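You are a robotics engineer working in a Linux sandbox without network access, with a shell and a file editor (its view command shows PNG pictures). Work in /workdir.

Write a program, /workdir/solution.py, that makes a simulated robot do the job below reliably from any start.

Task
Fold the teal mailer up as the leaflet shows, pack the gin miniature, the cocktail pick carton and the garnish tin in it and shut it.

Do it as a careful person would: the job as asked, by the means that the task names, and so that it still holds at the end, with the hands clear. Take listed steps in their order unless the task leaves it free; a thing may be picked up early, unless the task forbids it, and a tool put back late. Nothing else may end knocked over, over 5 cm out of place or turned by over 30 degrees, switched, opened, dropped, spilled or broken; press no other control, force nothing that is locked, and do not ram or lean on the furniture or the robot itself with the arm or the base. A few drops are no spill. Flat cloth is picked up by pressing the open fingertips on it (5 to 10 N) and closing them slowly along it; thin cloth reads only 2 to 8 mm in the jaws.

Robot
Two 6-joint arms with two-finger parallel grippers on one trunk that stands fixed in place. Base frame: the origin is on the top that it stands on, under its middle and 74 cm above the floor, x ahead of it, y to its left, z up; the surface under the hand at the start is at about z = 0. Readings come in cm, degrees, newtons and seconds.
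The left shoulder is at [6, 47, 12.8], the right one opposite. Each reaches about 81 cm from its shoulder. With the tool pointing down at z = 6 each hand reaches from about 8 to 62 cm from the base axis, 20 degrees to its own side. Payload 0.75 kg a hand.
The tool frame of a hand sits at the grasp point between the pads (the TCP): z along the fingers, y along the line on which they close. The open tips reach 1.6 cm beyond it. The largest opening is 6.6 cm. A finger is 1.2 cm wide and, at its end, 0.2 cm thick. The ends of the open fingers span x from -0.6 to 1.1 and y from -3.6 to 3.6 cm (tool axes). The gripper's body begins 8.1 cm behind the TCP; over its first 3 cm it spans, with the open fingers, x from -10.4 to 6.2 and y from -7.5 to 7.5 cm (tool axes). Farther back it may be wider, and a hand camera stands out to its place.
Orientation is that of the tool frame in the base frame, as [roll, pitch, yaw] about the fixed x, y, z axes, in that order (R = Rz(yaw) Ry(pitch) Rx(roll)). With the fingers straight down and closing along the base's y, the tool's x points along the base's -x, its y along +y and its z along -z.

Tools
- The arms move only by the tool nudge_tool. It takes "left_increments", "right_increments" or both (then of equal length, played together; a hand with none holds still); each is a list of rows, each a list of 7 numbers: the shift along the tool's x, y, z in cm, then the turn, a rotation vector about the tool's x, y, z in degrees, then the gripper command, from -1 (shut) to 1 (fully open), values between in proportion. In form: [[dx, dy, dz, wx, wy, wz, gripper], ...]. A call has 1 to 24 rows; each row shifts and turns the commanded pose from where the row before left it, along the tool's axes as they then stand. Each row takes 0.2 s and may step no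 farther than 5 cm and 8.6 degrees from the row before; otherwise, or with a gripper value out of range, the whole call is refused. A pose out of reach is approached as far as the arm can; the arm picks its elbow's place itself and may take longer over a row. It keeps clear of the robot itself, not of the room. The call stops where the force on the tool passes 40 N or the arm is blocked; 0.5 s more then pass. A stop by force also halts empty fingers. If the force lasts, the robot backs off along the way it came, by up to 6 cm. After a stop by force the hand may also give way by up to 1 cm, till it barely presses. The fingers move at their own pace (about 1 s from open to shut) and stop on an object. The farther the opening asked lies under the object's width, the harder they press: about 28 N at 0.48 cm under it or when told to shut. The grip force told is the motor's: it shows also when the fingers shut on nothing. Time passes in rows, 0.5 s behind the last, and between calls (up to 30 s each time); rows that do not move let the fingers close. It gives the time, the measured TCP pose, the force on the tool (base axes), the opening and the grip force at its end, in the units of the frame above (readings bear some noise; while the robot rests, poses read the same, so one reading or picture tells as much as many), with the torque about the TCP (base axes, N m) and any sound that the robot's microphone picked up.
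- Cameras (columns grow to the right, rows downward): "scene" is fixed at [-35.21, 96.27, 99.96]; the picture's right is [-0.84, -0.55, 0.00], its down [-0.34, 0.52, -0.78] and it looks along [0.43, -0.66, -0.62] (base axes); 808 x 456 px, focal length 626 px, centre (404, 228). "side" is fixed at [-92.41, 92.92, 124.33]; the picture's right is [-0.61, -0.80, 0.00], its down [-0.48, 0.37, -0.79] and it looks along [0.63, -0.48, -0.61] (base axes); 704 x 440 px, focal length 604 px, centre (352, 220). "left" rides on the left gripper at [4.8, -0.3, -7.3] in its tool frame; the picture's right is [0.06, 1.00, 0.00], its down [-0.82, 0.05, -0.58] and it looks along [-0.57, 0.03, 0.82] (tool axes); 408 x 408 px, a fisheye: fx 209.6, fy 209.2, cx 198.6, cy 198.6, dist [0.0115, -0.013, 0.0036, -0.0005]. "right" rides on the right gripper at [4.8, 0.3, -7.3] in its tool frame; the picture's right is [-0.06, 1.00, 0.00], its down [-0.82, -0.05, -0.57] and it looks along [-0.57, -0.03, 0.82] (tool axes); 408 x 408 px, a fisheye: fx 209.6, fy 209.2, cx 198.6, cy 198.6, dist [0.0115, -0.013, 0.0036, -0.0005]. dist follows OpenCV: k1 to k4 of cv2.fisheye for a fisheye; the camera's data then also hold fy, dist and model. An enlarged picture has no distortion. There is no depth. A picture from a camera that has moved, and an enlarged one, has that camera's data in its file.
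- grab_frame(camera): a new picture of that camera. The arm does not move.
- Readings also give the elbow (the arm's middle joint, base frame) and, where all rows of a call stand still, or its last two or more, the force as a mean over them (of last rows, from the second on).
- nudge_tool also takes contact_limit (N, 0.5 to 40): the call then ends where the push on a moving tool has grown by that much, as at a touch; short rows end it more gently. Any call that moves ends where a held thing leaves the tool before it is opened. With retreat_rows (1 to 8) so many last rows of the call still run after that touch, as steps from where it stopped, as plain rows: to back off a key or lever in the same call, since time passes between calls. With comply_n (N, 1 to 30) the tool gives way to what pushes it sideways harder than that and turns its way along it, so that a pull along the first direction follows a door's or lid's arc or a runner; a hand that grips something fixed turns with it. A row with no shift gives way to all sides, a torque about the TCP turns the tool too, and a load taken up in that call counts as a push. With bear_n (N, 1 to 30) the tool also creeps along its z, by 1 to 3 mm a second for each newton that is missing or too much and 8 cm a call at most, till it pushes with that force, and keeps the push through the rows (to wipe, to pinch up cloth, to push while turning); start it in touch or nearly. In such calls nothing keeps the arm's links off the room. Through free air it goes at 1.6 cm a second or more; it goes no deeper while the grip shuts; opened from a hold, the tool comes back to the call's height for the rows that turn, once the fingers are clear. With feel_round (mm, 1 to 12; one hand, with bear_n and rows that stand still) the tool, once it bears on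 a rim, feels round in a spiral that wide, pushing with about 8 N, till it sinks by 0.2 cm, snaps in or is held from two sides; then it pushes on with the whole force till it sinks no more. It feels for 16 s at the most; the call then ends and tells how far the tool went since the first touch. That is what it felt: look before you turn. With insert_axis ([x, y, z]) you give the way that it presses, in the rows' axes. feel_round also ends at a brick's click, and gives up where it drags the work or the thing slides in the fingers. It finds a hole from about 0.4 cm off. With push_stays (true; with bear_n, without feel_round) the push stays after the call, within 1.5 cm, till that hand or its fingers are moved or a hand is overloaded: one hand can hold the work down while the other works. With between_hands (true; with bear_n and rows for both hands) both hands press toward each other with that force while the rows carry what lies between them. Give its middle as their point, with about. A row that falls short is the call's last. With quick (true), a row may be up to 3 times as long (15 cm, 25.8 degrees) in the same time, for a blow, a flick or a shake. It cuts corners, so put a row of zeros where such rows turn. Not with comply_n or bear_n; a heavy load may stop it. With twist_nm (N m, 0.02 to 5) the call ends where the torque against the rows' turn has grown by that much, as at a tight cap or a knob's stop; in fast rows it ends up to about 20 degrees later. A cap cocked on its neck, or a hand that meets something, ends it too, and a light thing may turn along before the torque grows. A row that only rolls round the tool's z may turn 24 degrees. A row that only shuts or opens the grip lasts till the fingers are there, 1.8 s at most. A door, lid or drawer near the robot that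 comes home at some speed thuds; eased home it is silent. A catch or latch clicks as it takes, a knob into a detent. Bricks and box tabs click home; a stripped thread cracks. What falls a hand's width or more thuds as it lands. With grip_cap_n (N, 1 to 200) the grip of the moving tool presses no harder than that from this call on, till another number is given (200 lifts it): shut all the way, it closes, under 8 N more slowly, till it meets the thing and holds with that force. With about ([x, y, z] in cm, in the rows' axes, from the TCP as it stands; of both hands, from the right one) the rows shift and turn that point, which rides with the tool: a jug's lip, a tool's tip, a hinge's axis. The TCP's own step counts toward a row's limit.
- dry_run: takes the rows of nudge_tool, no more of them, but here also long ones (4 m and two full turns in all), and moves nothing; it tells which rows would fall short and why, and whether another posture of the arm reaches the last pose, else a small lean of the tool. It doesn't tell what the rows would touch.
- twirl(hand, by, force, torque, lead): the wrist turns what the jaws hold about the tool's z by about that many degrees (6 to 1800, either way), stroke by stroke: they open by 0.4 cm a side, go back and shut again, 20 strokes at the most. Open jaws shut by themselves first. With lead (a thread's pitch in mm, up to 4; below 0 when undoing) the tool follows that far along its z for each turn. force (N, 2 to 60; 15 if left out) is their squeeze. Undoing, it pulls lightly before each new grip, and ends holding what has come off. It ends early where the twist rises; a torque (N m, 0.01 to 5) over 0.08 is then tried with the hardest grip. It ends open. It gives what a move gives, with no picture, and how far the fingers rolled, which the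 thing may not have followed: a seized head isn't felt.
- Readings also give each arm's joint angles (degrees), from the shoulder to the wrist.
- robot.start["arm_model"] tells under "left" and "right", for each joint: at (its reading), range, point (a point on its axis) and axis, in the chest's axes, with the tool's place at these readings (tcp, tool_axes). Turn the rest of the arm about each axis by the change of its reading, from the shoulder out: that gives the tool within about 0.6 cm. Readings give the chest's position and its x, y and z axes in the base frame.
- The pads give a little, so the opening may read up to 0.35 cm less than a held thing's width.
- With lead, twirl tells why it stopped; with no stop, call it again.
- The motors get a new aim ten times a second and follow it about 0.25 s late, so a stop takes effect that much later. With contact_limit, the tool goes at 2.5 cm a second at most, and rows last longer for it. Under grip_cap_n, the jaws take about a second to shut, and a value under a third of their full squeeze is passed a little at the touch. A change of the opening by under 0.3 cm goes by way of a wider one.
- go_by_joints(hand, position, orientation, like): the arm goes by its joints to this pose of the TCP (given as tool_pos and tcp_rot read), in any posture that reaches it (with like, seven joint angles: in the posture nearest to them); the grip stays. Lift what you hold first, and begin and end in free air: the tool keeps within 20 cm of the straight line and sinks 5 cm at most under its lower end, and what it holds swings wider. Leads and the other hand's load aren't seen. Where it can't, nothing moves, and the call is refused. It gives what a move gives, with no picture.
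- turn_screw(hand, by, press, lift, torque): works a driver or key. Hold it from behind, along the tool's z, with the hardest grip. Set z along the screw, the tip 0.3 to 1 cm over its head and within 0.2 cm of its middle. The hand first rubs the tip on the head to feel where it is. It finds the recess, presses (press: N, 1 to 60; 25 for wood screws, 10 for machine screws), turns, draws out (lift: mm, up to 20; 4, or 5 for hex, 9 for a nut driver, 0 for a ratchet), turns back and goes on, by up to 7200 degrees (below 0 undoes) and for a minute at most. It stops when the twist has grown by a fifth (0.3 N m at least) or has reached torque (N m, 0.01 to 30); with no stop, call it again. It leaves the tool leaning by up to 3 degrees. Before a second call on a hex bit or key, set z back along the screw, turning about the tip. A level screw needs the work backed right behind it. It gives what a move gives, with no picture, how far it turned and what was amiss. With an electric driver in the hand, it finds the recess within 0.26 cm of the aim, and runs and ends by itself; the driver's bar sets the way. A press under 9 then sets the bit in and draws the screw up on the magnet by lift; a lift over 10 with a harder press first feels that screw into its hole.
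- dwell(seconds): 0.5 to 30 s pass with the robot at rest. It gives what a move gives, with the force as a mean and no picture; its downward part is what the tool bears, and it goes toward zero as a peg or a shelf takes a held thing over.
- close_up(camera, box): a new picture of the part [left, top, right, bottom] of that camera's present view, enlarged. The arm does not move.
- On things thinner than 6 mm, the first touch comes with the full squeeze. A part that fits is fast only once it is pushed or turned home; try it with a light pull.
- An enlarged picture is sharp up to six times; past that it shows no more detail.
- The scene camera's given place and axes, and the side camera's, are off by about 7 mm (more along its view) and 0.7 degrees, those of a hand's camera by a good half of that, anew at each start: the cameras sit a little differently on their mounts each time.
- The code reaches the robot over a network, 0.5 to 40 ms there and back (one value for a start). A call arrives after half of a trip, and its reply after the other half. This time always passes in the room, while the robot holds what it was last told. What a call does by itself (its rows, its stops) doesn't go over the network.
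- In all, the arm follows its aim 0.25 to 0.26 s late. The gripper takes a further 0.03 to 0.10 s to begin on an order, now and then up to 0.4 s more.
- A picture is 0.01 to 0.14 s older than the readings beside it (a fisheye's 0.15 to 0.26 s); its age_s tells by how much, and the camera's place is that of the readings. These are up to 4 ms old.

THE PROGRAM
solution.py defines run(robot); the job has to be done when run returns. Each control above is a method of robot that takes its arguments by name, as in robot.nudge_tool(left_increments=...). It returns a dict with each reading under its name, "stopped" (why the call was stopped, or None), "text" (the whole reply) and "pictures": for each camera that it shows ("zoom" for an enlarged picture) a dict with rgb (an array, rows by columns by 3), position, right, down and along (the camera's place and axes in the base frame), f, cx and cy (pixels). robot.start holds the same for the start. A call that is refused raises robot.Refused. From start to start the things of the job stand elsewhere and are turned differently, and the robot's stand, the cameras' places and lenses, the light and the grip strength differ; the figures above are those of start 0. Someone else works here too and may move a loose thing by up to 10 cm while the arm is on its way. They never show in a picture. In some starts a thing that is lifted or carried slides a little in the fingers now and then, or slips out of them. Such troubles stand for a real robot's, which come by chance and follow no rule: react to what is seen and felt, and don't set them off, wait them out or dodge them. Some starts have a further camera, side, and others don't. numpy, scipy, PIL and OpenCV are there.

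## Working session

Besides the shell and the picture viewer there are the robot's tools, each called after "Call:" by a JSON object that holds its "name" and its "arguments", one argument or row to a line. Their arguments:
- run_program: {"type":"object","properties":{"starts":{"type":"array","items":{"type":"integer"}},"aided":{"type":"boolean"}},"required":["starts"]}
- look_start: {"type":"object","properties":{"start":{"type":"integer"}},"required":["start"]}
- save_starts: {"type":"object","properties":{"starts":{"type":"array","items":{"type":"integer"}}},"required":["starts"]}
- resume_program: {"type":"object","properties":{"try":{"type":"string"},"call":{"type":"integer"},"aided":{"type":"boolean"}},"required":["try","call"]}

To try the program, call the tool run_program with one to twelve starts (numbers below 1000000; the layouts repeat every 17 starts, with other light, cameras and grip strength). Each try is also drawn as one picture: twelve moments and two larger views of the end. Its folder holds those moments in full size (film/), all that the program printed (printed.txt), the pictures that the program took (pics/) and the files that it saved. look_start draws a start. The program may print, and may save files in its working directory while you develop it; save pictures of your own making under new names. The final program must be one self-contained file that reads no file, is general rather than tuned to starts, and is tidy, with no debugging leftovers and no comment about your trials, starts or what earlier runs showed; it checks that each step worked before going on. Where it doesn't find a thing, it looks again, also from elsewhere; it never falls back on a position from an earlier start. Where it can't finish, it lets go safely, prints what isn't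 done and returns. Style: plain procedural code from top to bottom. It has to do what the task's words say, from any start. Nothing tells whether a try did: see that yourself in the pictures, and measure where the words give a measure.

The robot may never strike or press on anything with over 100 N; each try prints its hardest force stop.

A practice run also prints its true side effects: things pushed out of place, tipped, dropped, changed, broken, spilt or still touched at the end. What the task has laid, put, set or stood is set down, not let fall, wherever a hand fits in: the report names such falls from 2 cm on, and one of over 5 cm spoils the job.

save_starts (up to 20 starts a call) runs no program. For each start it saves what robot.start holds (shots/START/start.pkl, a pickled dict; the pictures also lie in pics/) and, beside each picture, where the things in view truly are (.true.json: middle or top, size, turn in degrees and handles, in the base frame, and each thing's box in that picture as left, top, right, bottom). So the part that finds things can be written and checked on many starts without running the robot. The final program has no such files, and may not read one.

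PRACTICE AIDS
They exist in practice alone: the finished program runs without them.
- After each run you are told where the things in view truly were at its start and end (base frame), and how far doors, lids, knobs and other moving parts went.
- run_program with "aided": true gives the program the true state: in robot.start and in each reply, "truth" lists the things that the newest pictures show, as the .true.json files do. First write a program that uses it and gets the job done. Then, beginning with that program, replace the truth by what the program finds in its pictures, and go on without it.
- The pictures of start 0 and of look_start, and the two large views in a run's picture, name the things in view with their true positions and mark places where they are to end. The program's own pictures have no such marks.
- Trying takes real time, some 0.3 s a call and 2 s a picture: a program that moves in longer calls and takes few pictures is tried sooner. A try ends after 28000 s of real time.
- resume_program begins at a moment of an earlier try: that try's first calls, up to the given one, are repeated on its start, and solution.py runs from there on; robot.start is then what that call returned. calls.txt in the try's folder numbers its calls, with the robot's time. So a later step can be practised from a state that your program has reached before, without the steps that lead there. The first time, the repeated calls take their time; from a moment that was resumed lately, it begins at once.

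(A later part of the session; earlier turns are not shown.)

```bash
cd /workdir; ls; ls src dev; wc -l src/*.py; cat src/a_base.py
```

```text
__pycache__
dev
pics
runs
shots
solution.py
src
start0
dev:
L.py
_e.py
b_cam_old.py
cal.pkl
cal0.py
cam.py
cmd0.py
e0.py
e10.py
e11.py
e12.py
e13.py
e14.py
e15.py
e16.py
e17.py
e18.py
e19.py
e2.py
e20.py
e21.py
e22.py
e3.py
e4.py
e5.py
e6.py
e7.py
e8.py
e9.py
fit1.py
fit2.py
fit3.py
fit4.py
fitk.py
kin.py
last.sh
lg.py
lib.py
mk.py
mk.sh
mock.py
mont.py
off.py
rect.py
res.py
t1.py
t2.py
t3.py
t4.py

src:
a_base.py
b_cam.py
c_move.py
d_survey.py
dbg.py
e_fold.py
  152 src/a_base.py
  298 src/b_cam.py
  281 src/c_move.py
   85 src/d_survey.py
   78 src/dbg.py
  296 src/e_fold.py
 1190 total
import re
import warnings

import cv2
import numpy as np
from scipy import ndimage as ndi
from scipy.optimize import least_squares
from scipy.spatial.distance import cdist
from scipy.spatial.transform import Rotation

warnings.filterwarnings("ignore", message="Gimbal lock")

HANDS = ("left", "right")
SIDE = {"left": 1, "right": -1}
X, Y, Z = np.eye(3)


class GiveUp(Exception):
    """The job cannot be carried on."""


class S:
    """What the program knows at the moment."""


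def A(*a):
    return np.array(a, float)


def unit(v):
    v = np.asarray(v, float)
    return v / np.linalg.norm(v)


def sin(a):
    return np.sin(np.radians(a))


def cos(a):
    return np.cos(np.radians(a))


def wrap(a):
    return (a + 180) % 360 - 180


def rv(v):
    """Rotation matrix of a rotation vector in degrees."""
    a = np.sqrt(v[0] ** 2 + v[1] ** 2 + v[2] ** 2)
    if a < 1e-12:
        return np.eye(3)
    K = np.array([[0, -v[2], v[1]], [v[2], 0, -v[0]], [-v[1], v[0], 0]]) / a
    return np.eye(3) + sin(a) * K + (1 - cos(a)) * K @ K


def vec(R):
    return Rotation.from_matrix(R).as_rotvec(degrees=True)


def Rz(a):
    return rv(Z * a)


def tool(z, y):
    """Tool orientation with the fingers along z, closing as nearly as can be along y."""
    z = unit(z)
    y = unit(np.asarray(y, float) - z * (z @ np.asarray(y, float)))
    return np.stack([np.cross(y, z), y, z], 1)


DOWN = tool(-Z, Y)

# ---------------------------------------------------------------- the arms

UPPER_ARM = A(5.955, 0, 30)
FOREARM = 30.0
WRIST_TO_TCP = 20.0
JOINT_RANGE = np.array([[-175, 175], [-104, 70], [2, 178], [-175, 175], [-105, 126], [-175, 175]], float)
TIP = A(0.35, 0, 1.6)


def shoulder(h):
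    return A(6, 47 * SIDE[h], 12.8)


def chain(h, q):
    """Points on the joints' axes, the axes, and the TCP pose."""
    s = shoulder(h)
    R1 = rv(Z * q[0])
    e = s + R1 @ rv(Y * q[1]) @ UPPER_ARM
    R3 = R1 @ rv(Y * (q[1] + q[2] - 90))
    w = e + R3[:, 0] * FOREARM
    R4 = R3 @ rv(X * q[3])
    R6 = R4 @ rv(Y * q[4]) @ rv(X * q[5])
    R = np.stack([-R6[:, 2], R6[:, 1], R6[:, 0]], 1)
    axes = np.array([Z, R1[:, 1], R1[:, 1], R3[:, 0], R4[:, 1], R6[:, 0]])
    return np.array([s, s, e, e, w, w]), axes, w + R6[:, 0] * WRIST_TO_TCP, R


def fk(h, q):
    return chain(h, q)[2:]


def ik(h, p, R, like=None, flip=0):
    """Joint angles for a TCP pose, nearest to like; None where it is out of reach."""
    w = np.asarray(p) - WRIST_TO_TCP * R[:, 2] - shoulder(h)
    d, upper = np.linalg.norm(w), np.linalg.norm(UPPER_ARM)
    if d > upper + FOREARM - 0.05 or d < 5:
        return None
    rise = np.degrees(np.arcsin(w[2] / d))
    a = np.degrees(np.arccos((upper ** 2 + d * d - FOREARM ** 2) / (2 * upper * d)))
    b = np.degrees(np.arccos((FOREARM ** 2 + d * d - upper ** 2) / (2 * FOREARM * d)))
    q0 = np.degrees(np.arctan2(w[1], w[0]))
    q1 = 90 - rise - a - np.degrees(np.arctan2(UPPER_ARM[0], UPPER_ARM[2]))
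    q2 = b - rise + 90 - q1
    W = (Rz(q0) @ rv(Y * (q1 + q2 - 90))).T @ np.stack([R[:, 2], R[:, 1], -R[:, 0]], 1)
    q3, q4, q5 = np.degrees([np.arctan2(W[1, 0], -W[2, 0]), np.arccos(np.clip(W[0, 0], -1, 1)),
                             np.arctan2(W[0, 1], W[0, 2])])
    both = [A(q0, q1, q2, q3, q4, q5), A(q0, q1, q2, wrap(q3 + 180), -q4, wrap(q5 + 180))]
    if like is None:
        return both[flip]
    return min(both, key=lambda q: np.abs(q - like)[3:].sum())


def margin(q):
    return -99 if q is None else min((q - JOINT_RANGE[:, 0]).min(), (JOINT_RANGE[:, 1] - q).min())


def weight_torque(h, q):
    """About the torque that the arm's weight puts on each joint, N m."""
    P, axes, p, R = chain(h, q)
    links = [(0.79, 1, P[1] + (P[2] - P[1]) * 0.68), (0.32, 2, P[2] + (P[4] - P[2]) * 0.35),
             (0.41, 3, P[2] + (P[4] - P[2]) * 0.84), (0.115, 4, P[4] + R[:, 2] * 4.7),
             (0.68, 5, P[4] + R @ A(-2.2, 0, 10.5))]
    return np.array([sum(np.cross(c - P[j], -Z * 0.0981 * m) @ axes[j] for m, k, c in links if k >= j)
                     for j in range(6)])


def read_pose(h):
    return A(*S.r[h + "_tool_pos"]), Rotation.from_euler("xyz", S.r[h + "_tcp_rot"], degrees=True).as_matrix()


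def read_joints(h):
    q, m = S.r[h + "_joint angles"], -SIDE[h]
    q = A(m * q[0], q[1], q[3], m * q[4], q[5], m * q[6])
    fine = ik(h, *read_pose(h), q)
    return fine if fine is not None and np.abs(fine - q).max() < 1 else q


def pose(h):
    """Where the TCP truly is."""
    return fk(h, read_joints(h) + S.offset[h])
```

```bash
cd /workdir; cat src/b_cam.py src/c_move.py
```

```text
# ---------------------------------------------------------------- cameras

def camera_pose(c):
    u, _, v = np.linalg.svd(np.stack([c["right"], c["down"], c["along"]], 1))
    return np.array(c["position"], float), u @ v


def project(c, at, P):
    """Pixels of points for the camera c standing at the pose at."""
    d = (np.asarray(P, float) - at[0]) @ at[1]
    x, y, z = d[..., 0], d[..., 1], d[..., 2]
    if "dist" in c:
        r = np.hypot(x, y) + 1e-9
        t, k = np.arctan2(r, z), c["dist"]
        s = t * (1 + k[0] * t ** 2 + k[1] * t ** 4 + k[2] * t ** 6 + k[3] * t ** 8) / r
    else:
        s = 1 / np.maximum(z, 1e-3)
    return np.stack([c["cx"] + c["f"] * x * s, c["cy"] + c.get("fy", c["f"]) * y * s], -1)


def rays(c, at, px):
    px = np.asarray(px, float)
    x, y = (px[..., 0] - c["cx"]) / c["f"], (px[..., 1] - c["cy"]) / c.get("fy", c["f"])
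    if "dist" not in c:
        return np.stack([x, y, np.ones_like(x)], -1) @ at[1].T
    r = np.hypot(x, y) + 1e-9
    t, k = r, c["dist"]
    for _ in range(6):
        t = r / (1 + k[0] * t ** 2 + k[1] * t ** 4 + k[2] * t ** 6 + k[3] * t ** 8)
    return np.stack([x / r * np.sin(t), y / r * np.sin(t), np.cos(t)], -1) @ at[1].T


def sample(image, px):
    return ndi.map_coordinates(image, [px[..., 1] - 0.5, px[..., 0] - 0.5], order=1, cval=0)


def hand_camera(h, q, offset=None, mount=None):
    offset = S.offset[h] if offset is None else offset
    mount = S.mount[h] if mount is None else mount
    p, R = fk(h, q + offset)
    return p + R @ mount[0], R @ mount[1]


def snap(camera):
    """A new picture, with the camera's corrected pose under "at"."""
    c = dict(call("grab_frame", camera=camera)["pictures"][camera])
    if camera in HANDS:
        c["hand"], c["q"] = camera, read_joints(camera)
        c["at"] = hand_camera(camera, c["q"])
    else:
        c["at"] = S.fixed.get(camera, camera_pose(c))
    return c


# ---------------------------------------------------------------- the mailer
# Mailer frame: origin under the middle of the floor panel, u to the right, v toward the lid, z up.
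# Panels are given as they lie in the flat blank; s = 1 is the right side, s = -1 the left.

HALF_CARD = 0.08


def mirrored(half):
    return half + [(-u, v) for u, v in half[::-1]]


def make_panels():
    """Name: (parent, a point on the crease, the crease's axis, outline)."""
    panels = {
        "floor": (None, (0, 0), X, mirrored([(8.55, -5.35), (8.55, 5.35)])),
        "front": ("floor", (0, -5.35), -X,
                  mirrored([(0.2, -9.65), (0.75, -9.95), (1.07, -10.7), (8.33, -10.7), (8.33, -5.35)])),
        "back": ("floor", (0, 5.35), X, mirrored([(8.33, 5.35), (8.33, 10.74)])),
        "lid": ("back", (0, 10.74), X, mirrored([(7.76, 10.74), (7.76, 21.2)])),
        "tuck": ("lid", (0, 21.2), X, mirrored([(7.3, 21.2), (7.3, 23.9), (7.2, 24.6), (6.7, 25.4), (5.9, 25.9),
                                                (5.1, 26.07)]))}
    ear = np.array([(8.33, 5.55), (12.87, 5.55), (13.27, 5.97), (13.27, 9), (10.75, 10.4), (8.33, 10.52)])
    wing = np.array([(7.7, 10.97), (8.3, 11.05), (9, 11.35), (10, 12.1), (11, 13.25), (11.7, 14.3), (12.3, 15.35),
                     (12.3, 19.1), (7.7, 20.7)])
    for s in (1, -1):
        for name, parent, crease, outline in (
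                ("front ear", "front", 8.33, ear * [1, -1]), ("back ear", "back", 8.33, ear),
                ("wing", "lid", 7.7, wing),
                ("outer", "floor", 8.58, [(8.58, -5.42), (13.98, -5.42), (13.98, 5.42), (8.58, 5.42)]),
                ("top", ("outer", s), 13.98, [(13.98, -5.15), (14.46, -5.12), (14.46, 5.12), (13.98, 5.15)]),
                ("inner", ("top", s), 14.46, [(14.46, -5.12), (19.67, -4.82), (19.67, 4.82), (14.46, 5.12)])):
            panels[name, s] = (parent, (s * crease, 0), -s * Y, np.array(outline) * [s, 1])
    return panels


def edge_samples(polygon, step=0.4):
    """Points along a polygon's sides, with the outward normals."""
    polygon = np.asarray(polygon, float)
    turn = np.sign(cv2.contourArea(polygon.astype(np.float32), oriented=True))
    P, N = [], []
    for a, b in zip(polygon, np.roll(polygon, -1, 0)):
        length = np.linalg.norm(b - a)
        n, t = int(np.ceil(length / step)), (b - a) / length
        P += [[*(a + (b - a) * (i + 0.5) / n), HALF_CARD] for i in range(n)]
        N += [[turn * t[1], -turn * t[0], 0]] * n
    return np.array(P), np.array(N)


PANELS = make_panels()
EDGES = {name: edge_samples(panel[3]) for name, panel in PANELS.items()}
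SURFACES = {name: np.concatenate([P.mean(0) + (P[::3] - P.mean(0)) * k for k in (1, 0.7, 0.4, 0.1)])
            for name, (P, _) in EDGES.items()}


def frames(angles, box=(0, 0, 0)):
    """For each panel, the rotation and shift that take it from the flat blank to its folded place."""
    out = {None: (Rz(box[2]), A(box[0], box[1], 0))}
    for name, (parent, point, axis, _) in PANELS.items():
        (R, t), turn, point = out[parent], rv(axis * angles.get(name, 0)), A(*point, HALF_CARD)
        out[name] = (R @ turn, t + R @ (point - turn @ point))
    return out


def on_panel(name, u, v, lift=0.0, angles=None):
    """Box-frame place of a point of a panel, lift above its inner face."""
    R, t = frames(S.angle if angles is None else angles)[name]
    return R @ A(u, v, HALF_CARD + lift) + t


def silhouette(c, at, F):
    mask = np.zeros(c["rgb"].shape[:2], np.uint8)
    for name in PANELS:
        P = EDGES[name][0] @ F[name][0].T + F[name][1]
        ahead = unit_rows(P - at[0]) @ at[1][:, 2] > 0.1
        if ahead.sum() > 2:
            cv2.fillPoly(mask, [np.round(8 * (project(c, at, P[ahead]) - 0.5)).astype(np.int32)], 1, shift=3)
    return cv2.morphologyEx(mask, cv2.MORPH_CLOSE, np.ones((3, 3), np.uint8)).astype(np.float32)


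def unit_rows(P):
    return P / (np.linalg.norm(P, axis=-1, keepdims=True) + 1e-9)


def teal_score(c):
    """Above zero on the teal card, below zero on the wood, about zero on what is black or grey."""
    if "teal" not in c:
        rgb = c["rgb"].astype(np.float32)
        c["teal"] = rgb[..., 1] - rgb[..., 0]
    return c["teal"]


def find_edges(c, px, m, reach):
    """Where the card's edge against the wood lies near each pixel px, searched along its outward normal m."""
    s = np.arange(-reach - 2, reach + 2.01, 0.5)
    v = sample(teal_score(c), px[:, None] + s[None, :, None] * m[:, None])
    fits = (v[:, :-8] > 14) & (v[:, 8:] < -8)
    drop = np.where(fits, (v[:, 3:-5] - v[:, 5:-3]) * (1 - 0.3 * np.abs(s[4:-4]) / reach), -1)
    k, i = drop.argmax(1), np.arange(len(px))
    w = v[i[:, None], k[:, None] + np.arange(9)]
    inside = np.clip((w - w[:, -1:]) / (w[:, :1] - w[:, -1:] + 1e-9), 0, 1)
    return drop[i, k] > 0, px + (s[k] + (inside.sum(1) - 0.5) * 0.5)[:, None] * m


def card_edges(c, at, F, reach):
    """For each panel on the mailer's outline: its edge points, the pixels found for them, and their normals."""
    mask, found = silhouette(c, at, F), {}
    for name, (P, N) in EDGES.items():
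        R, t = F[name]
        P = P + Z * HALF_CARD * np.sign((at[0] - R @ P[0] - t) @ R[:, 2])
        W = P @ R.T + t
        px = project(c, at, W)
        along = project(c, at, W + 0.05 * np.cross(N, Z) @ R.T) - px
        m = unit_rows(along[:, ::-1] * [1, -1])
        m *= np.sign((m * (project(c, at, W + 0.05 * N @ R.T) - px)).sum(1))[:, None]
        outer = (sample(mask, px + 3.5 * m) < 0.3) & (sample(mask, px - 3 * m) > 0.7)
        if outer.any():
            good, seen = find_edges(c, px[outer], m[outer], reach)
            if good.any():
                found[name] = P[outer][good], seen[good], m[outer][good]
    return found


def edge_errors(c, at, F, found):
    if not found:
        return np.zeros(0)
    W = np.concatenate([P @ F[name][0].T + F[name][1] for name, (P, _, _) in found.items()])
    px, m = (np.concatenate([f[i] for f in found.values()]) for i in (1, 2))
    return ((project(c, at, W) - px) * m).sum(1)


def align_camera(c, box, first=24):
    """The camera pose from which the flat blank at box looks as in the picture, and the edges found."""
    at, F = c["at"], frames({}, box)
    for reach in [r for r in (24, 18, 12, 8, 5) if r <= first] + [3, 3, 1.5]:
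        found = card_edges(c, at, F, reach)
        if len(edge_errors(c, at, F, found)) < 30:
            return None

        def moved(x):
            return at[0] + x[:3], rv(x[3:]) @ at[1]

        at = moved(least_squares(lambda x: np.r_[edge_errors(c, moved(x), F, found), x[:3] * reach ** 2 / 300],
                                 np.zeros(6), loss="cauchy", f_scale=max(0.5, reach / 6)).x)
    if np.mean(np.abs(edge_errors(c, at, F, card_edges(c, at, F, 4))) < 0.9) < 0.7:
        return None
    return at, found


def fit_mailer(views, box, angle, first=12, shift=1.0, bend=8.0):
    """The place and the bent creases' angles that fit the mailer's outline in the pictures, and how many
    edge points then agree."""
    bent = [name for name in angle if angle[name]]
    spread = np.r_[shift, shift, 4 * shift, [bend] * len(bent)]

    def unpack(x):
        x = x * spread
        return box + x[:3], {name: angle[name] + d for name, d in zip(bent, x[3:])}

    def errors(x):
        F = frames(*unpack(x)[::-1])
        return np.concatenate([edge_errors(c, c["at"], F, f) for c, f in zip(views, found)])

    x = np.zeros(len(spread))
    for reach in [r for r in (24, 18, 12, 8, 5) if r <= first] + [3, 3]:
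        found = [card_edges(c, c["at"], frames(*unpack(x)[::-1]), reach) for c in views]
        scale = max(0.7, reach / 5)
        for _ in range(4):
            e = errors(x)
            J = np.stack([errors(x + d) - e for d in 1e-3 * np.eye(len(x))], 1) / 1e-3
            w = 0.3 / (scale ** 2 + e ** 2)
            x = x - np.linalg.solve(J.T @ (J * w[:, None]) + np.eye(len(x)), J.T @ (w * e) + x)
    return (*unpack(x), int((np.abs(errors(x)) < 1.2).sum()))


def locate(*cameras, **options):
    """Look at the mailer and bring S.box and S.angle up to date."""
    views = [snap(camera) for camera in cameras]
    box, angle, agree = fit_mailer(views, S.box, S.angle, **options)
    if agree >= 25:
        S.box, S.angle = box, angle
    return views


# ---------------------------------------------------------------- self-calibration

TIP_CORNERS = np.array([[0.87, -3.3, 1.6], [-0.16, -3.3, 1.6], [0.87, 3.32, 1.6], [-0.16, 3.32, 1.6]])


def fingertip_corners(views):
    """Pixels of the four corners of the open fingertips, from several pictures of one hand camera."""
    image = np.percentile([c["rgb"].max(2) for c in views], 80, axis=0)
    corners = []
    for s, x0, x1 in ((-1, 70, 190), (1, 205, 325)):
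        w = ndi.zoom(image[120:225, x0:x1], 4, order=1, grid_mode=True, mode="nearest")
        dark, bright = np.percentile(w, [8, 70])
        mask = ndi.binary_fill_holes(w < dark + 0.58 * (bright - dark)).astype(np.uint8)
        P = (max(cv2.findContours(mask, cv2.RETR_EXTERNAL, cv2.CHAIN_APPROX_NONE)[0], key=len)[:, 0] + 0.5) / 4
        P = P + [x0, 120]
        a, b = P[np.argmax(P @ [-0.6 * s, -1])], P[np.argmax(P @ [-s, 0.03])]
        from_a, from_b = np.linalg.norm(P - a, axis=1), np.linalg.norm(P - b, axis=1)
        lines = []
        for part in ((from_a > 3) & (from_a < 22) & ((P[:, 0] - a[0]) * s > 2),
                     (P[:, 1] > a[1] + 2.5) & (P[:, 1] < b[1] - 2.5) & (np.abs(P[:, 0] - b[0]) < 6),
                     (P[:, 1] > b[1] + 3) & (from_b < 22) & (np.abs(P[:, 0] - b[0]) < 12)):
            if part.sum() < 12:
                return None
            middle = P[part].mean(0)
            normal = np.linalg.svd(P[part] - middle)[2][1]
            lines.append((normal, normal @ middle))
        for i in (0, 1):
            corners.append(np.linalg.lstsq(np.array([lines[i][0], lines[i + 1][0]]),
                                           A(lines[i][1], lines[i + 1][1]), rcond=None)[0])
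    return np.array(corners)


def calibrate(views):
    """Fit the joints' offsets, the hand cameras' mounts and the blank's place to pictures of the flat blank."""
    tips = {h: fingertip_corners([c for c in views if c["hand"] == h]) for h in HANDS}

    def unpack(x):
        offset = {h: x[12 * i:12 * i + 6] for i, h in enumerate(HANDS)}
        mount = {h: (S.given_mount[h][0] + x[12 * i + 6:12 * i + 9], rv(x[12 * i + 9:12 * i + 12]) @ S.given_mount[h][1])
                 for i, h in enumerate(HANDS)}
        return offset, mount, S.box + x[24:]

    def errors(x):
        offset, mount, box = unpack(x)
        F = frames({}, box)
        out = [edge_errors(c, hand_camera(c["hand"], c["q"], offset[c["hand"]], mount[c["hand"]]), F, c["found"])
               for c in views]
        for h in HANDS:
            if tips[h] is not None:
                lens = next(c for c in views if c["hand"] == h)
                out.append(4 * (project(lens, mount[h], TIP_CORNERS) - tips[h]).ravel())
        return np.concatenate(out)

    spread = np.r_[np.tile([0.7, 0.7, 0.7, 3, 3, 3, 0.5, 0.5, 0.5, 0.3, 0.3, 0.3], 2), 5, 5, 10]
    x = least_squares(lambda x: np.r_[errors(x), x / spread], np.zeros(27), loss="soft_l1", f_scale=3).x
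    x = least_squares(lambda x: np.r_[errors(x), x / spread], x, loss="cauchy", f_scale=1).x
    error = np.median(np.abs(errors(x)))
    S.offset, S.mount, S.box = unpack(x)
    return error


# ---------------------------------------------------------------- moving
# A waypoint is (place of the TCP, orientation, opening in cm, force that the tool is to exert).

JOINT_STIFFNESS = A(200, 230, 260, 110, 300, 100)
OPEN = 6.6
NO_FORCE = np.zeros(3)


def call(name, **arguments):
    reply = getattr(S.robot, name)(**arguments)
    S.r = {**S.r, **reply}
    return reply


def begin(robot):
    S.robot, S.r, S.fixed, S.angle = robot, dict(robot.start), {}, {}
    S.offset = {h: np.zeros(6) for h in HANDS}
    S.sent = {h: read_pose(h) for h in HANDS}
    S.aim = {h: (*read_pose(h), OPEN, NO_FORCE) for h in HANDS}
    S.given_mount = {}
    for h in HANDS:
        (p, R), at = read_pose(h), camera_pose(robot.start["pictures"][h])
        S.given_mount[h] = (R.T @ (at[0] - p), R.T @ at[1])
    S.mount = dict(S.given_mount)


def joint_lag(h, q):
    """How far each joint stays behind its command for its friction, degrees."""
    return A(0.15, 0.42, 0.45, 0.16, 0.23, 0.18) + A(0, 0.105, 0, 0, 0.1, 0) * np.abs(weight_torque(h, q))


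def joint_give(h, q, force):
    """How far the command must lead each joint for the fingertips to exert a force, degrees."""
    P, axes, p, R = chain(h, q)
    return np.degrees(np.cross(axes, (p + R @ TIP - P) / 100) @ force / JOINT_STIFFNESS)


def line(a, b, step=3.0, turn=7.0, rows=1):
    """Waypoints from a to b."""
    w, d = vec(a[1].T @ b[1]), b[0] - a[0]
    n = int(max(rows, np.ceil(np.linalg.norm(d) / step - 1e-6), np.ceil(np.linalg.norm(w) / turn - 1e-6)))
    return [(a[0] + d * t, a[1] @ rv(w * t), *(u + (v - u) * t for u, v in zip(a[2:], b[2:])))
            for t in np.arange(1, n + 1) / n]


def route(start, stops, step=3.0, turn=7.0, rows=1):
    """Waypoints from start through the stops."""
    return [w for a, b in zip([start] + stops, stops) for w in line(a, b, step, turn, rows)]


def commands(h, waypoints):
    """The poses to send so that the true tool follows the waypoints despite offsets and friction."""
    q = read_joints(h)
    sent = ik(h, *S.sent[h], q)
    lead = np.zeros(6) if sent is None else sent - q - joint_give(h, q, S.aim[h][3])
    out = []
    for p, R, gap, force in waypoints:
        want = ik(h, p, R, q + S.offset[h])
        if want is None:
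            raise GiveUp("a pose is out of the %s arm's reach" % h)
        want = want - S.offset[h]
        lag = joint_lag(h, want)
        moves = np.abs(want - q) > 0.06
        lead = np.where(moves, np.sign(want - q) * lag, np.clip(lead, -0.7 * lag, 0.7 * lag))
        q = np.where(moves, want, q)
        out.append((*fk(h, q + lead + joint_give(h, q, force)), gap))
    return out


def play(paths, holding=False, **options):
    """Run waypoints for one hand or both together. Returns why it was stopped, or None."""
    n = max(len(p) for p in paths.values())
    paths = {h: p + [p[-1]] * (n - len(p)) for h, p in paths.items()}
    while n:
        wanted = {h: commands(h, p[:24]) for h, p in paths.items()}
        rows, last, done = {h: [] for h in paths}, {h: (*S.sent[h], S.aim[h][2]) for h in paths}, 0
        origin = []
        for i in range(min(n, 24)):
            k = max(len(line(last[h], wanted[h][i], 4.9, 8.5)) for h in paths)
            if done and len(rows[next(iter(rows))]) + k > 24:
                break
            for h in paths:
                for b in line(last[h], wanted[h][i], 4.9, 8.5, k):
                    a = last[h]
                    rows[h].append([*map(float, a[1].T @ (b[0] - a[0])), *map(float, vec(a[1].T @ b[1])),
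                                    float(np.clip(2 * b[2] / OPEN - 1, -1, 1))])
                    last[h] = b
            done, origin = done + 1, origin + [i] * k
        reply = call("nudge_tool", **{h + "_increments": rows[h] for h in paths}, **options)
        for h in paths:
            S.sent[h], S.aim[h] = last[h][:2], paths[h][done - 1]
        stopped = reply["stopped"]
        if stopped:
            lost = "left the tool" in stopped
            for h in paths if lost else HANDS:
                S.sent[h], S.aim[h] = read_pose(h), (*pose(h), S.aim[h][2], NO_FORCE)
            if not lost or holding:
                return stopped
            done = max(1, origin[int(re.search(r"row (\d+)", stopped).group(1)) - 1])
        for h in paths:
            if not S.aim[h][3].any():
                (p, R), aim = pose(h), S.aim[h]
                S.sent[h] = (S.sent[h][0] + 0.55 * np.clip(p - aim[0], -0.6, 0.6),
                             rv(0.4 * np.clip(vec(R @ aim[1].T), -1, 1)) @ S.sent[h][1])
        paths, n = {h: p[done:] for h, p in paths.items()}, n - done
    return None


def go(h, *stops, step=3.0, turn=7.0, rows=1, **options):
    return play({h: route(S.aim[h], list(stops), step, turn, rows)}, **options)


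def shifted(w, d, gap=None):
    """The waypoint w moved by d (base frame), exerting no force."""
    return w[0] + d, w[1], w[2] if gap is None else gap, NO_FORCE


def grip(h, gap, **options):
    return play({h: [(*S.aim[h][:2], gap, S.aim[h][3])] * 2}, **options)


def settle(*hands, within=0.12, tries=2):
    """Take out what is left of the difference between the hands and their aims."""
    for _ in range(tries):
        off = [h for h in hands if np.linalg.norm(pose(h)[0] - S.aim[h][0]) > within]
        if off:
            play({h: [S.aim[h]] for h in off})


# Balls (x, y, z, radius) in the tool frame that cover the gripper's body and one finger.
BODY = np.array([[0, 5.7, -9.3, 2.3], [0, -5.7, -9.3, 2.3], [0, 2.4, -9.8, 2.7], [0, -2.4, -9.8, 2.7], [4.9, 0, -7.5, 1.5],
                 [-8.3, 0, -10.6, 2.9], [-4.5, 0, -12, 2], [0, 0, -14, 3], [0, 0, -19, 3.6]])
FINGER = np.array([[0.35, 0.25, 1.0, 0.65], [0.3, 0.7, -0.5, 1.1], [0.15, 1.2, -2.7, 1.6], [0, 1.5, -5.8, 2.0]])
POST_RADIUS = 3.0


def other(h):
    return HANDS[1 - HANDS.index(h)]


def balls(h, q, gap):
    """Middles and radii of balls that cover an arm; the first eight are the fingers'."""
    P, _, p, R = chain(h, q)
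    finger = FINGER + [0, gap / 2, 0, 0]
    hand = np.r_[finger, finger * [1, -1, 1, 1], BODY]
    forearm = P[4] + np.arange(0.2, 1.1, 0.2)[:, None] * (P[2] - P[4])
    return np.r_[p + hand[:, :3] @ R.T, forearm], np.r_[hand[:, 3], [3.5] * 5]


def card_points(angles=None):
    """Points all over the mailer's raised panels."""
    F = frames(S.angle if angles is None else angles, S.box)
    P = np.concatenate([SURFACES[name] @ F[name][0].T + F[name][1] for name in PANELS])
    return np.r_[P[P[:, 2] > 0.5], [[0, 0, -99]]]


def room(h, q, gap, card, fingers=False):
    """The least distance from an arm to the post, the other arm, the table and the card."""
    P, r = balls(h, q, gap)
    Q, s = balls(other(h), read_joints(other(h)) + S.offset[other(h)], S.aim[other(h)][2])
    k = 0 if fingers else 8
    return min((np.linalg.norm(P[:, :2], axis=1) - r).min() - POST_RADIUS - 1, (cdist(P, Q) - r[:, None] - s).min() - 1,
               (P[k:, 2] - r[k:]).min(), (cdist(P[k:], card).min(1) - r[k:]).min())


def ease(h, waypoints, flip=0, card=None):
    """How far a path keeps from the arm's limits and the stretched wrist (degrees) and from obstacles (mm)."""
    worst, before, card = 99, None, card_points() if card is None else card
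    for p, R, gap, _ in waypoints:
        q = ik(h, p, R, flip=flip)
        if q is None or before is not None and np.abs(q - before).max() > 120:
            return -99
        worst, before = min(worst, margin(q), 1.5 * (abs(q[4]) - 6), q[2] - 16, 10 * room(h, q, gap, card)), q
    return worst


def choose(h, make, options, flips=(0,), enough=15, card=None):
    """The first of the options, and the wrist's side, whose path make(option) is easy enough, else the easiest."""
    best = (-99, None, None)
    for flip in flips:
        for option in options:
            score = ease(h, make(option), flip, card)
            if score >= enough:
                return option, flip
            if score > best[0]:
                best = (score, option, flip)
    if best[0] < 0:
        raise GiveUp("the %s arm finds no posture for the next move" % h)
    return best[1:]


def joint_line(h, a, b):
    """Joint angles from a to b, in steps that rows can take."""
    fine = [fk(h, a + (b - a) * s) for s in np.linspace(0, 1, 11)]
    n = max(max(np.linalg.norm(u[0] - v[0]) / 3.6, np.linalg.norm(vec(u[1].T @ v[1])) / 7) for u, v in zip(fine, fine[1:]))
    n = int(np.ceil(max(1, 10 * n, np.abs(b - a).max() / 9)))
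    return [a + (b - a) * i / n for i in range(1, n + 1)]


def swing_route(h, w):
    """Waypoints to w along a straight line in joint angles, the wrist staying bent the way it is."""
    flip = int(read_joints(h)[4] < 0)
    return [(*fk(h, q), w[2], NO_FORCE) for q in joint_line(h, ik(h, *S.aim[h][:2], flip=flip), ik(h, *w[:2], flip=flip))]


def jump(h, q, gap):
    """Go to the angles q by the joints, which lets the wrist bend over to the other side."""
    aim, q, m = (*fk(h, q), gap, NO_FORCE), q - S.offset[h], -SIDE[h]
    p, R = fk(h, q)
    call("go_by_joints", hand=h, position=p.tolist(),
         orientation=Rotation.from_matrix(R).as_euler("xyz", degrees=True).tolist(),
         like=A(m * q[0], q[1], 0, q[2], m * q[3], q[4], m * q[5]).tolist())
    sag = A(0, 0.2, 0.08, 0, 0, 0) * np.abs(weight_torque(h, q))
    S.sent[h], S.aim[h] = fk(h, q + sag), aim


def travel(h, w, flip=0):
    """Go to w through free air, by way of higher places if the straight way is not clear."""
    now, card = int(read_joints(h)[4] < 0), card_points()
    a, b = ik(h, *S.aim[h][:2], flip=now), ik(h, *w[:2], flip=flip)
    if a is None or b is None:
        raise GiveUp("a pose is out of the %s arm's reach" % h)
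    need = min(1.2, room(h, a, S.aim[h][2], card, True) - 0.1, room(h, b, w[2], card, True) - 0.1)
    best = (-99, None)
    for out, up in ((0, 0), (0, 4), (4, 8), (8, 4), (8, 14), (14, 10), (14, 20), (22, 20))[3 * (now != flip):]:
        d = A(0.2 * out, SIDE[h] * out, up)
        via = [ik(h, S.aim[h][0] + d, S.aim[h][1], flip=now), ik(h, w[0] + d, w[1], flip=flip)]
        if min(map(margin, via)) > 2 and min(abs(q[4]) for q in via) > 7:
            legs = [joint_line(h, *ends) for ends in ((a, via[0]), via, (via[1], b))]
            gaps = (S.aim[h][2], w[2], w[2])
            clear = min(room(h, q, g, card, True) - (2 if i == 1 and now != flip else 0)
                        for i, (leg, g) in enumerate(zip(legs, gaps)) for q in leg)
            best = max(best, (clear, legs), key=lambda option: option[0])
            if clear >= need:
                break
    if best[0] < need - 1:
        raise GiveUp("the %s arm finds no clear way" % h)
    legs = [[(*fk(h, q), g, NO_FORCE) for q in leg] for leg, g in zip(best[1], gaps)]
    if now == flip:
        return play({h: legs[0] + legs[1] + legs[2]})
    play({h: legs[0] + [shifted(legs[0][-1], 0, w[2])]})
    jump(h, best[1][1][-1], w[2])
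    return play({h: legs[2]})


def at_box(u, v, z):
    return A(*S.box[:2], 0) + Rz(S.box[2]) @ A(u, v, z)


def in_box(p):
    return Rz(S.box[2]).T @ (p - A(*S.box[:2], 0))


def hand_on(s):
    """The hand on the mailer's right (1) or left (-1) side."""
    return "left" if s * sin(S.box[2]) > 0 else "right"


def toward(s, azimuth=0):
    """The level box-frame direction from side s to the middle, turned toward the lid by azimuth."""
    return A(-s * cos(azimuth), sin(azimuth), 0)


def lean(d, e, sx=1):
    """Box-frame orientation: fingers toward the level direction d, e degrees below the level,
    finger sx below the other."""
    z, x = d * cos(e) - Z * sin(e), -sx * np.cross(Z, d)
    return np.stack([x, np.cross(z, x), z], 1)


def astride(d, e):
    """Box-frame orientation: fingers toward the level direction d, e degrees below the level, side by side."""
    return tool(d * cos(e) - Z * sin(e), np.cross(Z, d))


def tip_at(p, R, gap=0.0, finger=0, force=NO_FORCE):
    """The waypoint that has a fingertip (finger -1 or 1, or 0 for the middle) at p; all in the box frame."""
    M = Rz(S.box[2])
    return at_box(*p) - M @ R @ (TIP + Y * finger * gap / 2), M @ R, gap, M @ np.asarray(force, float)
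```

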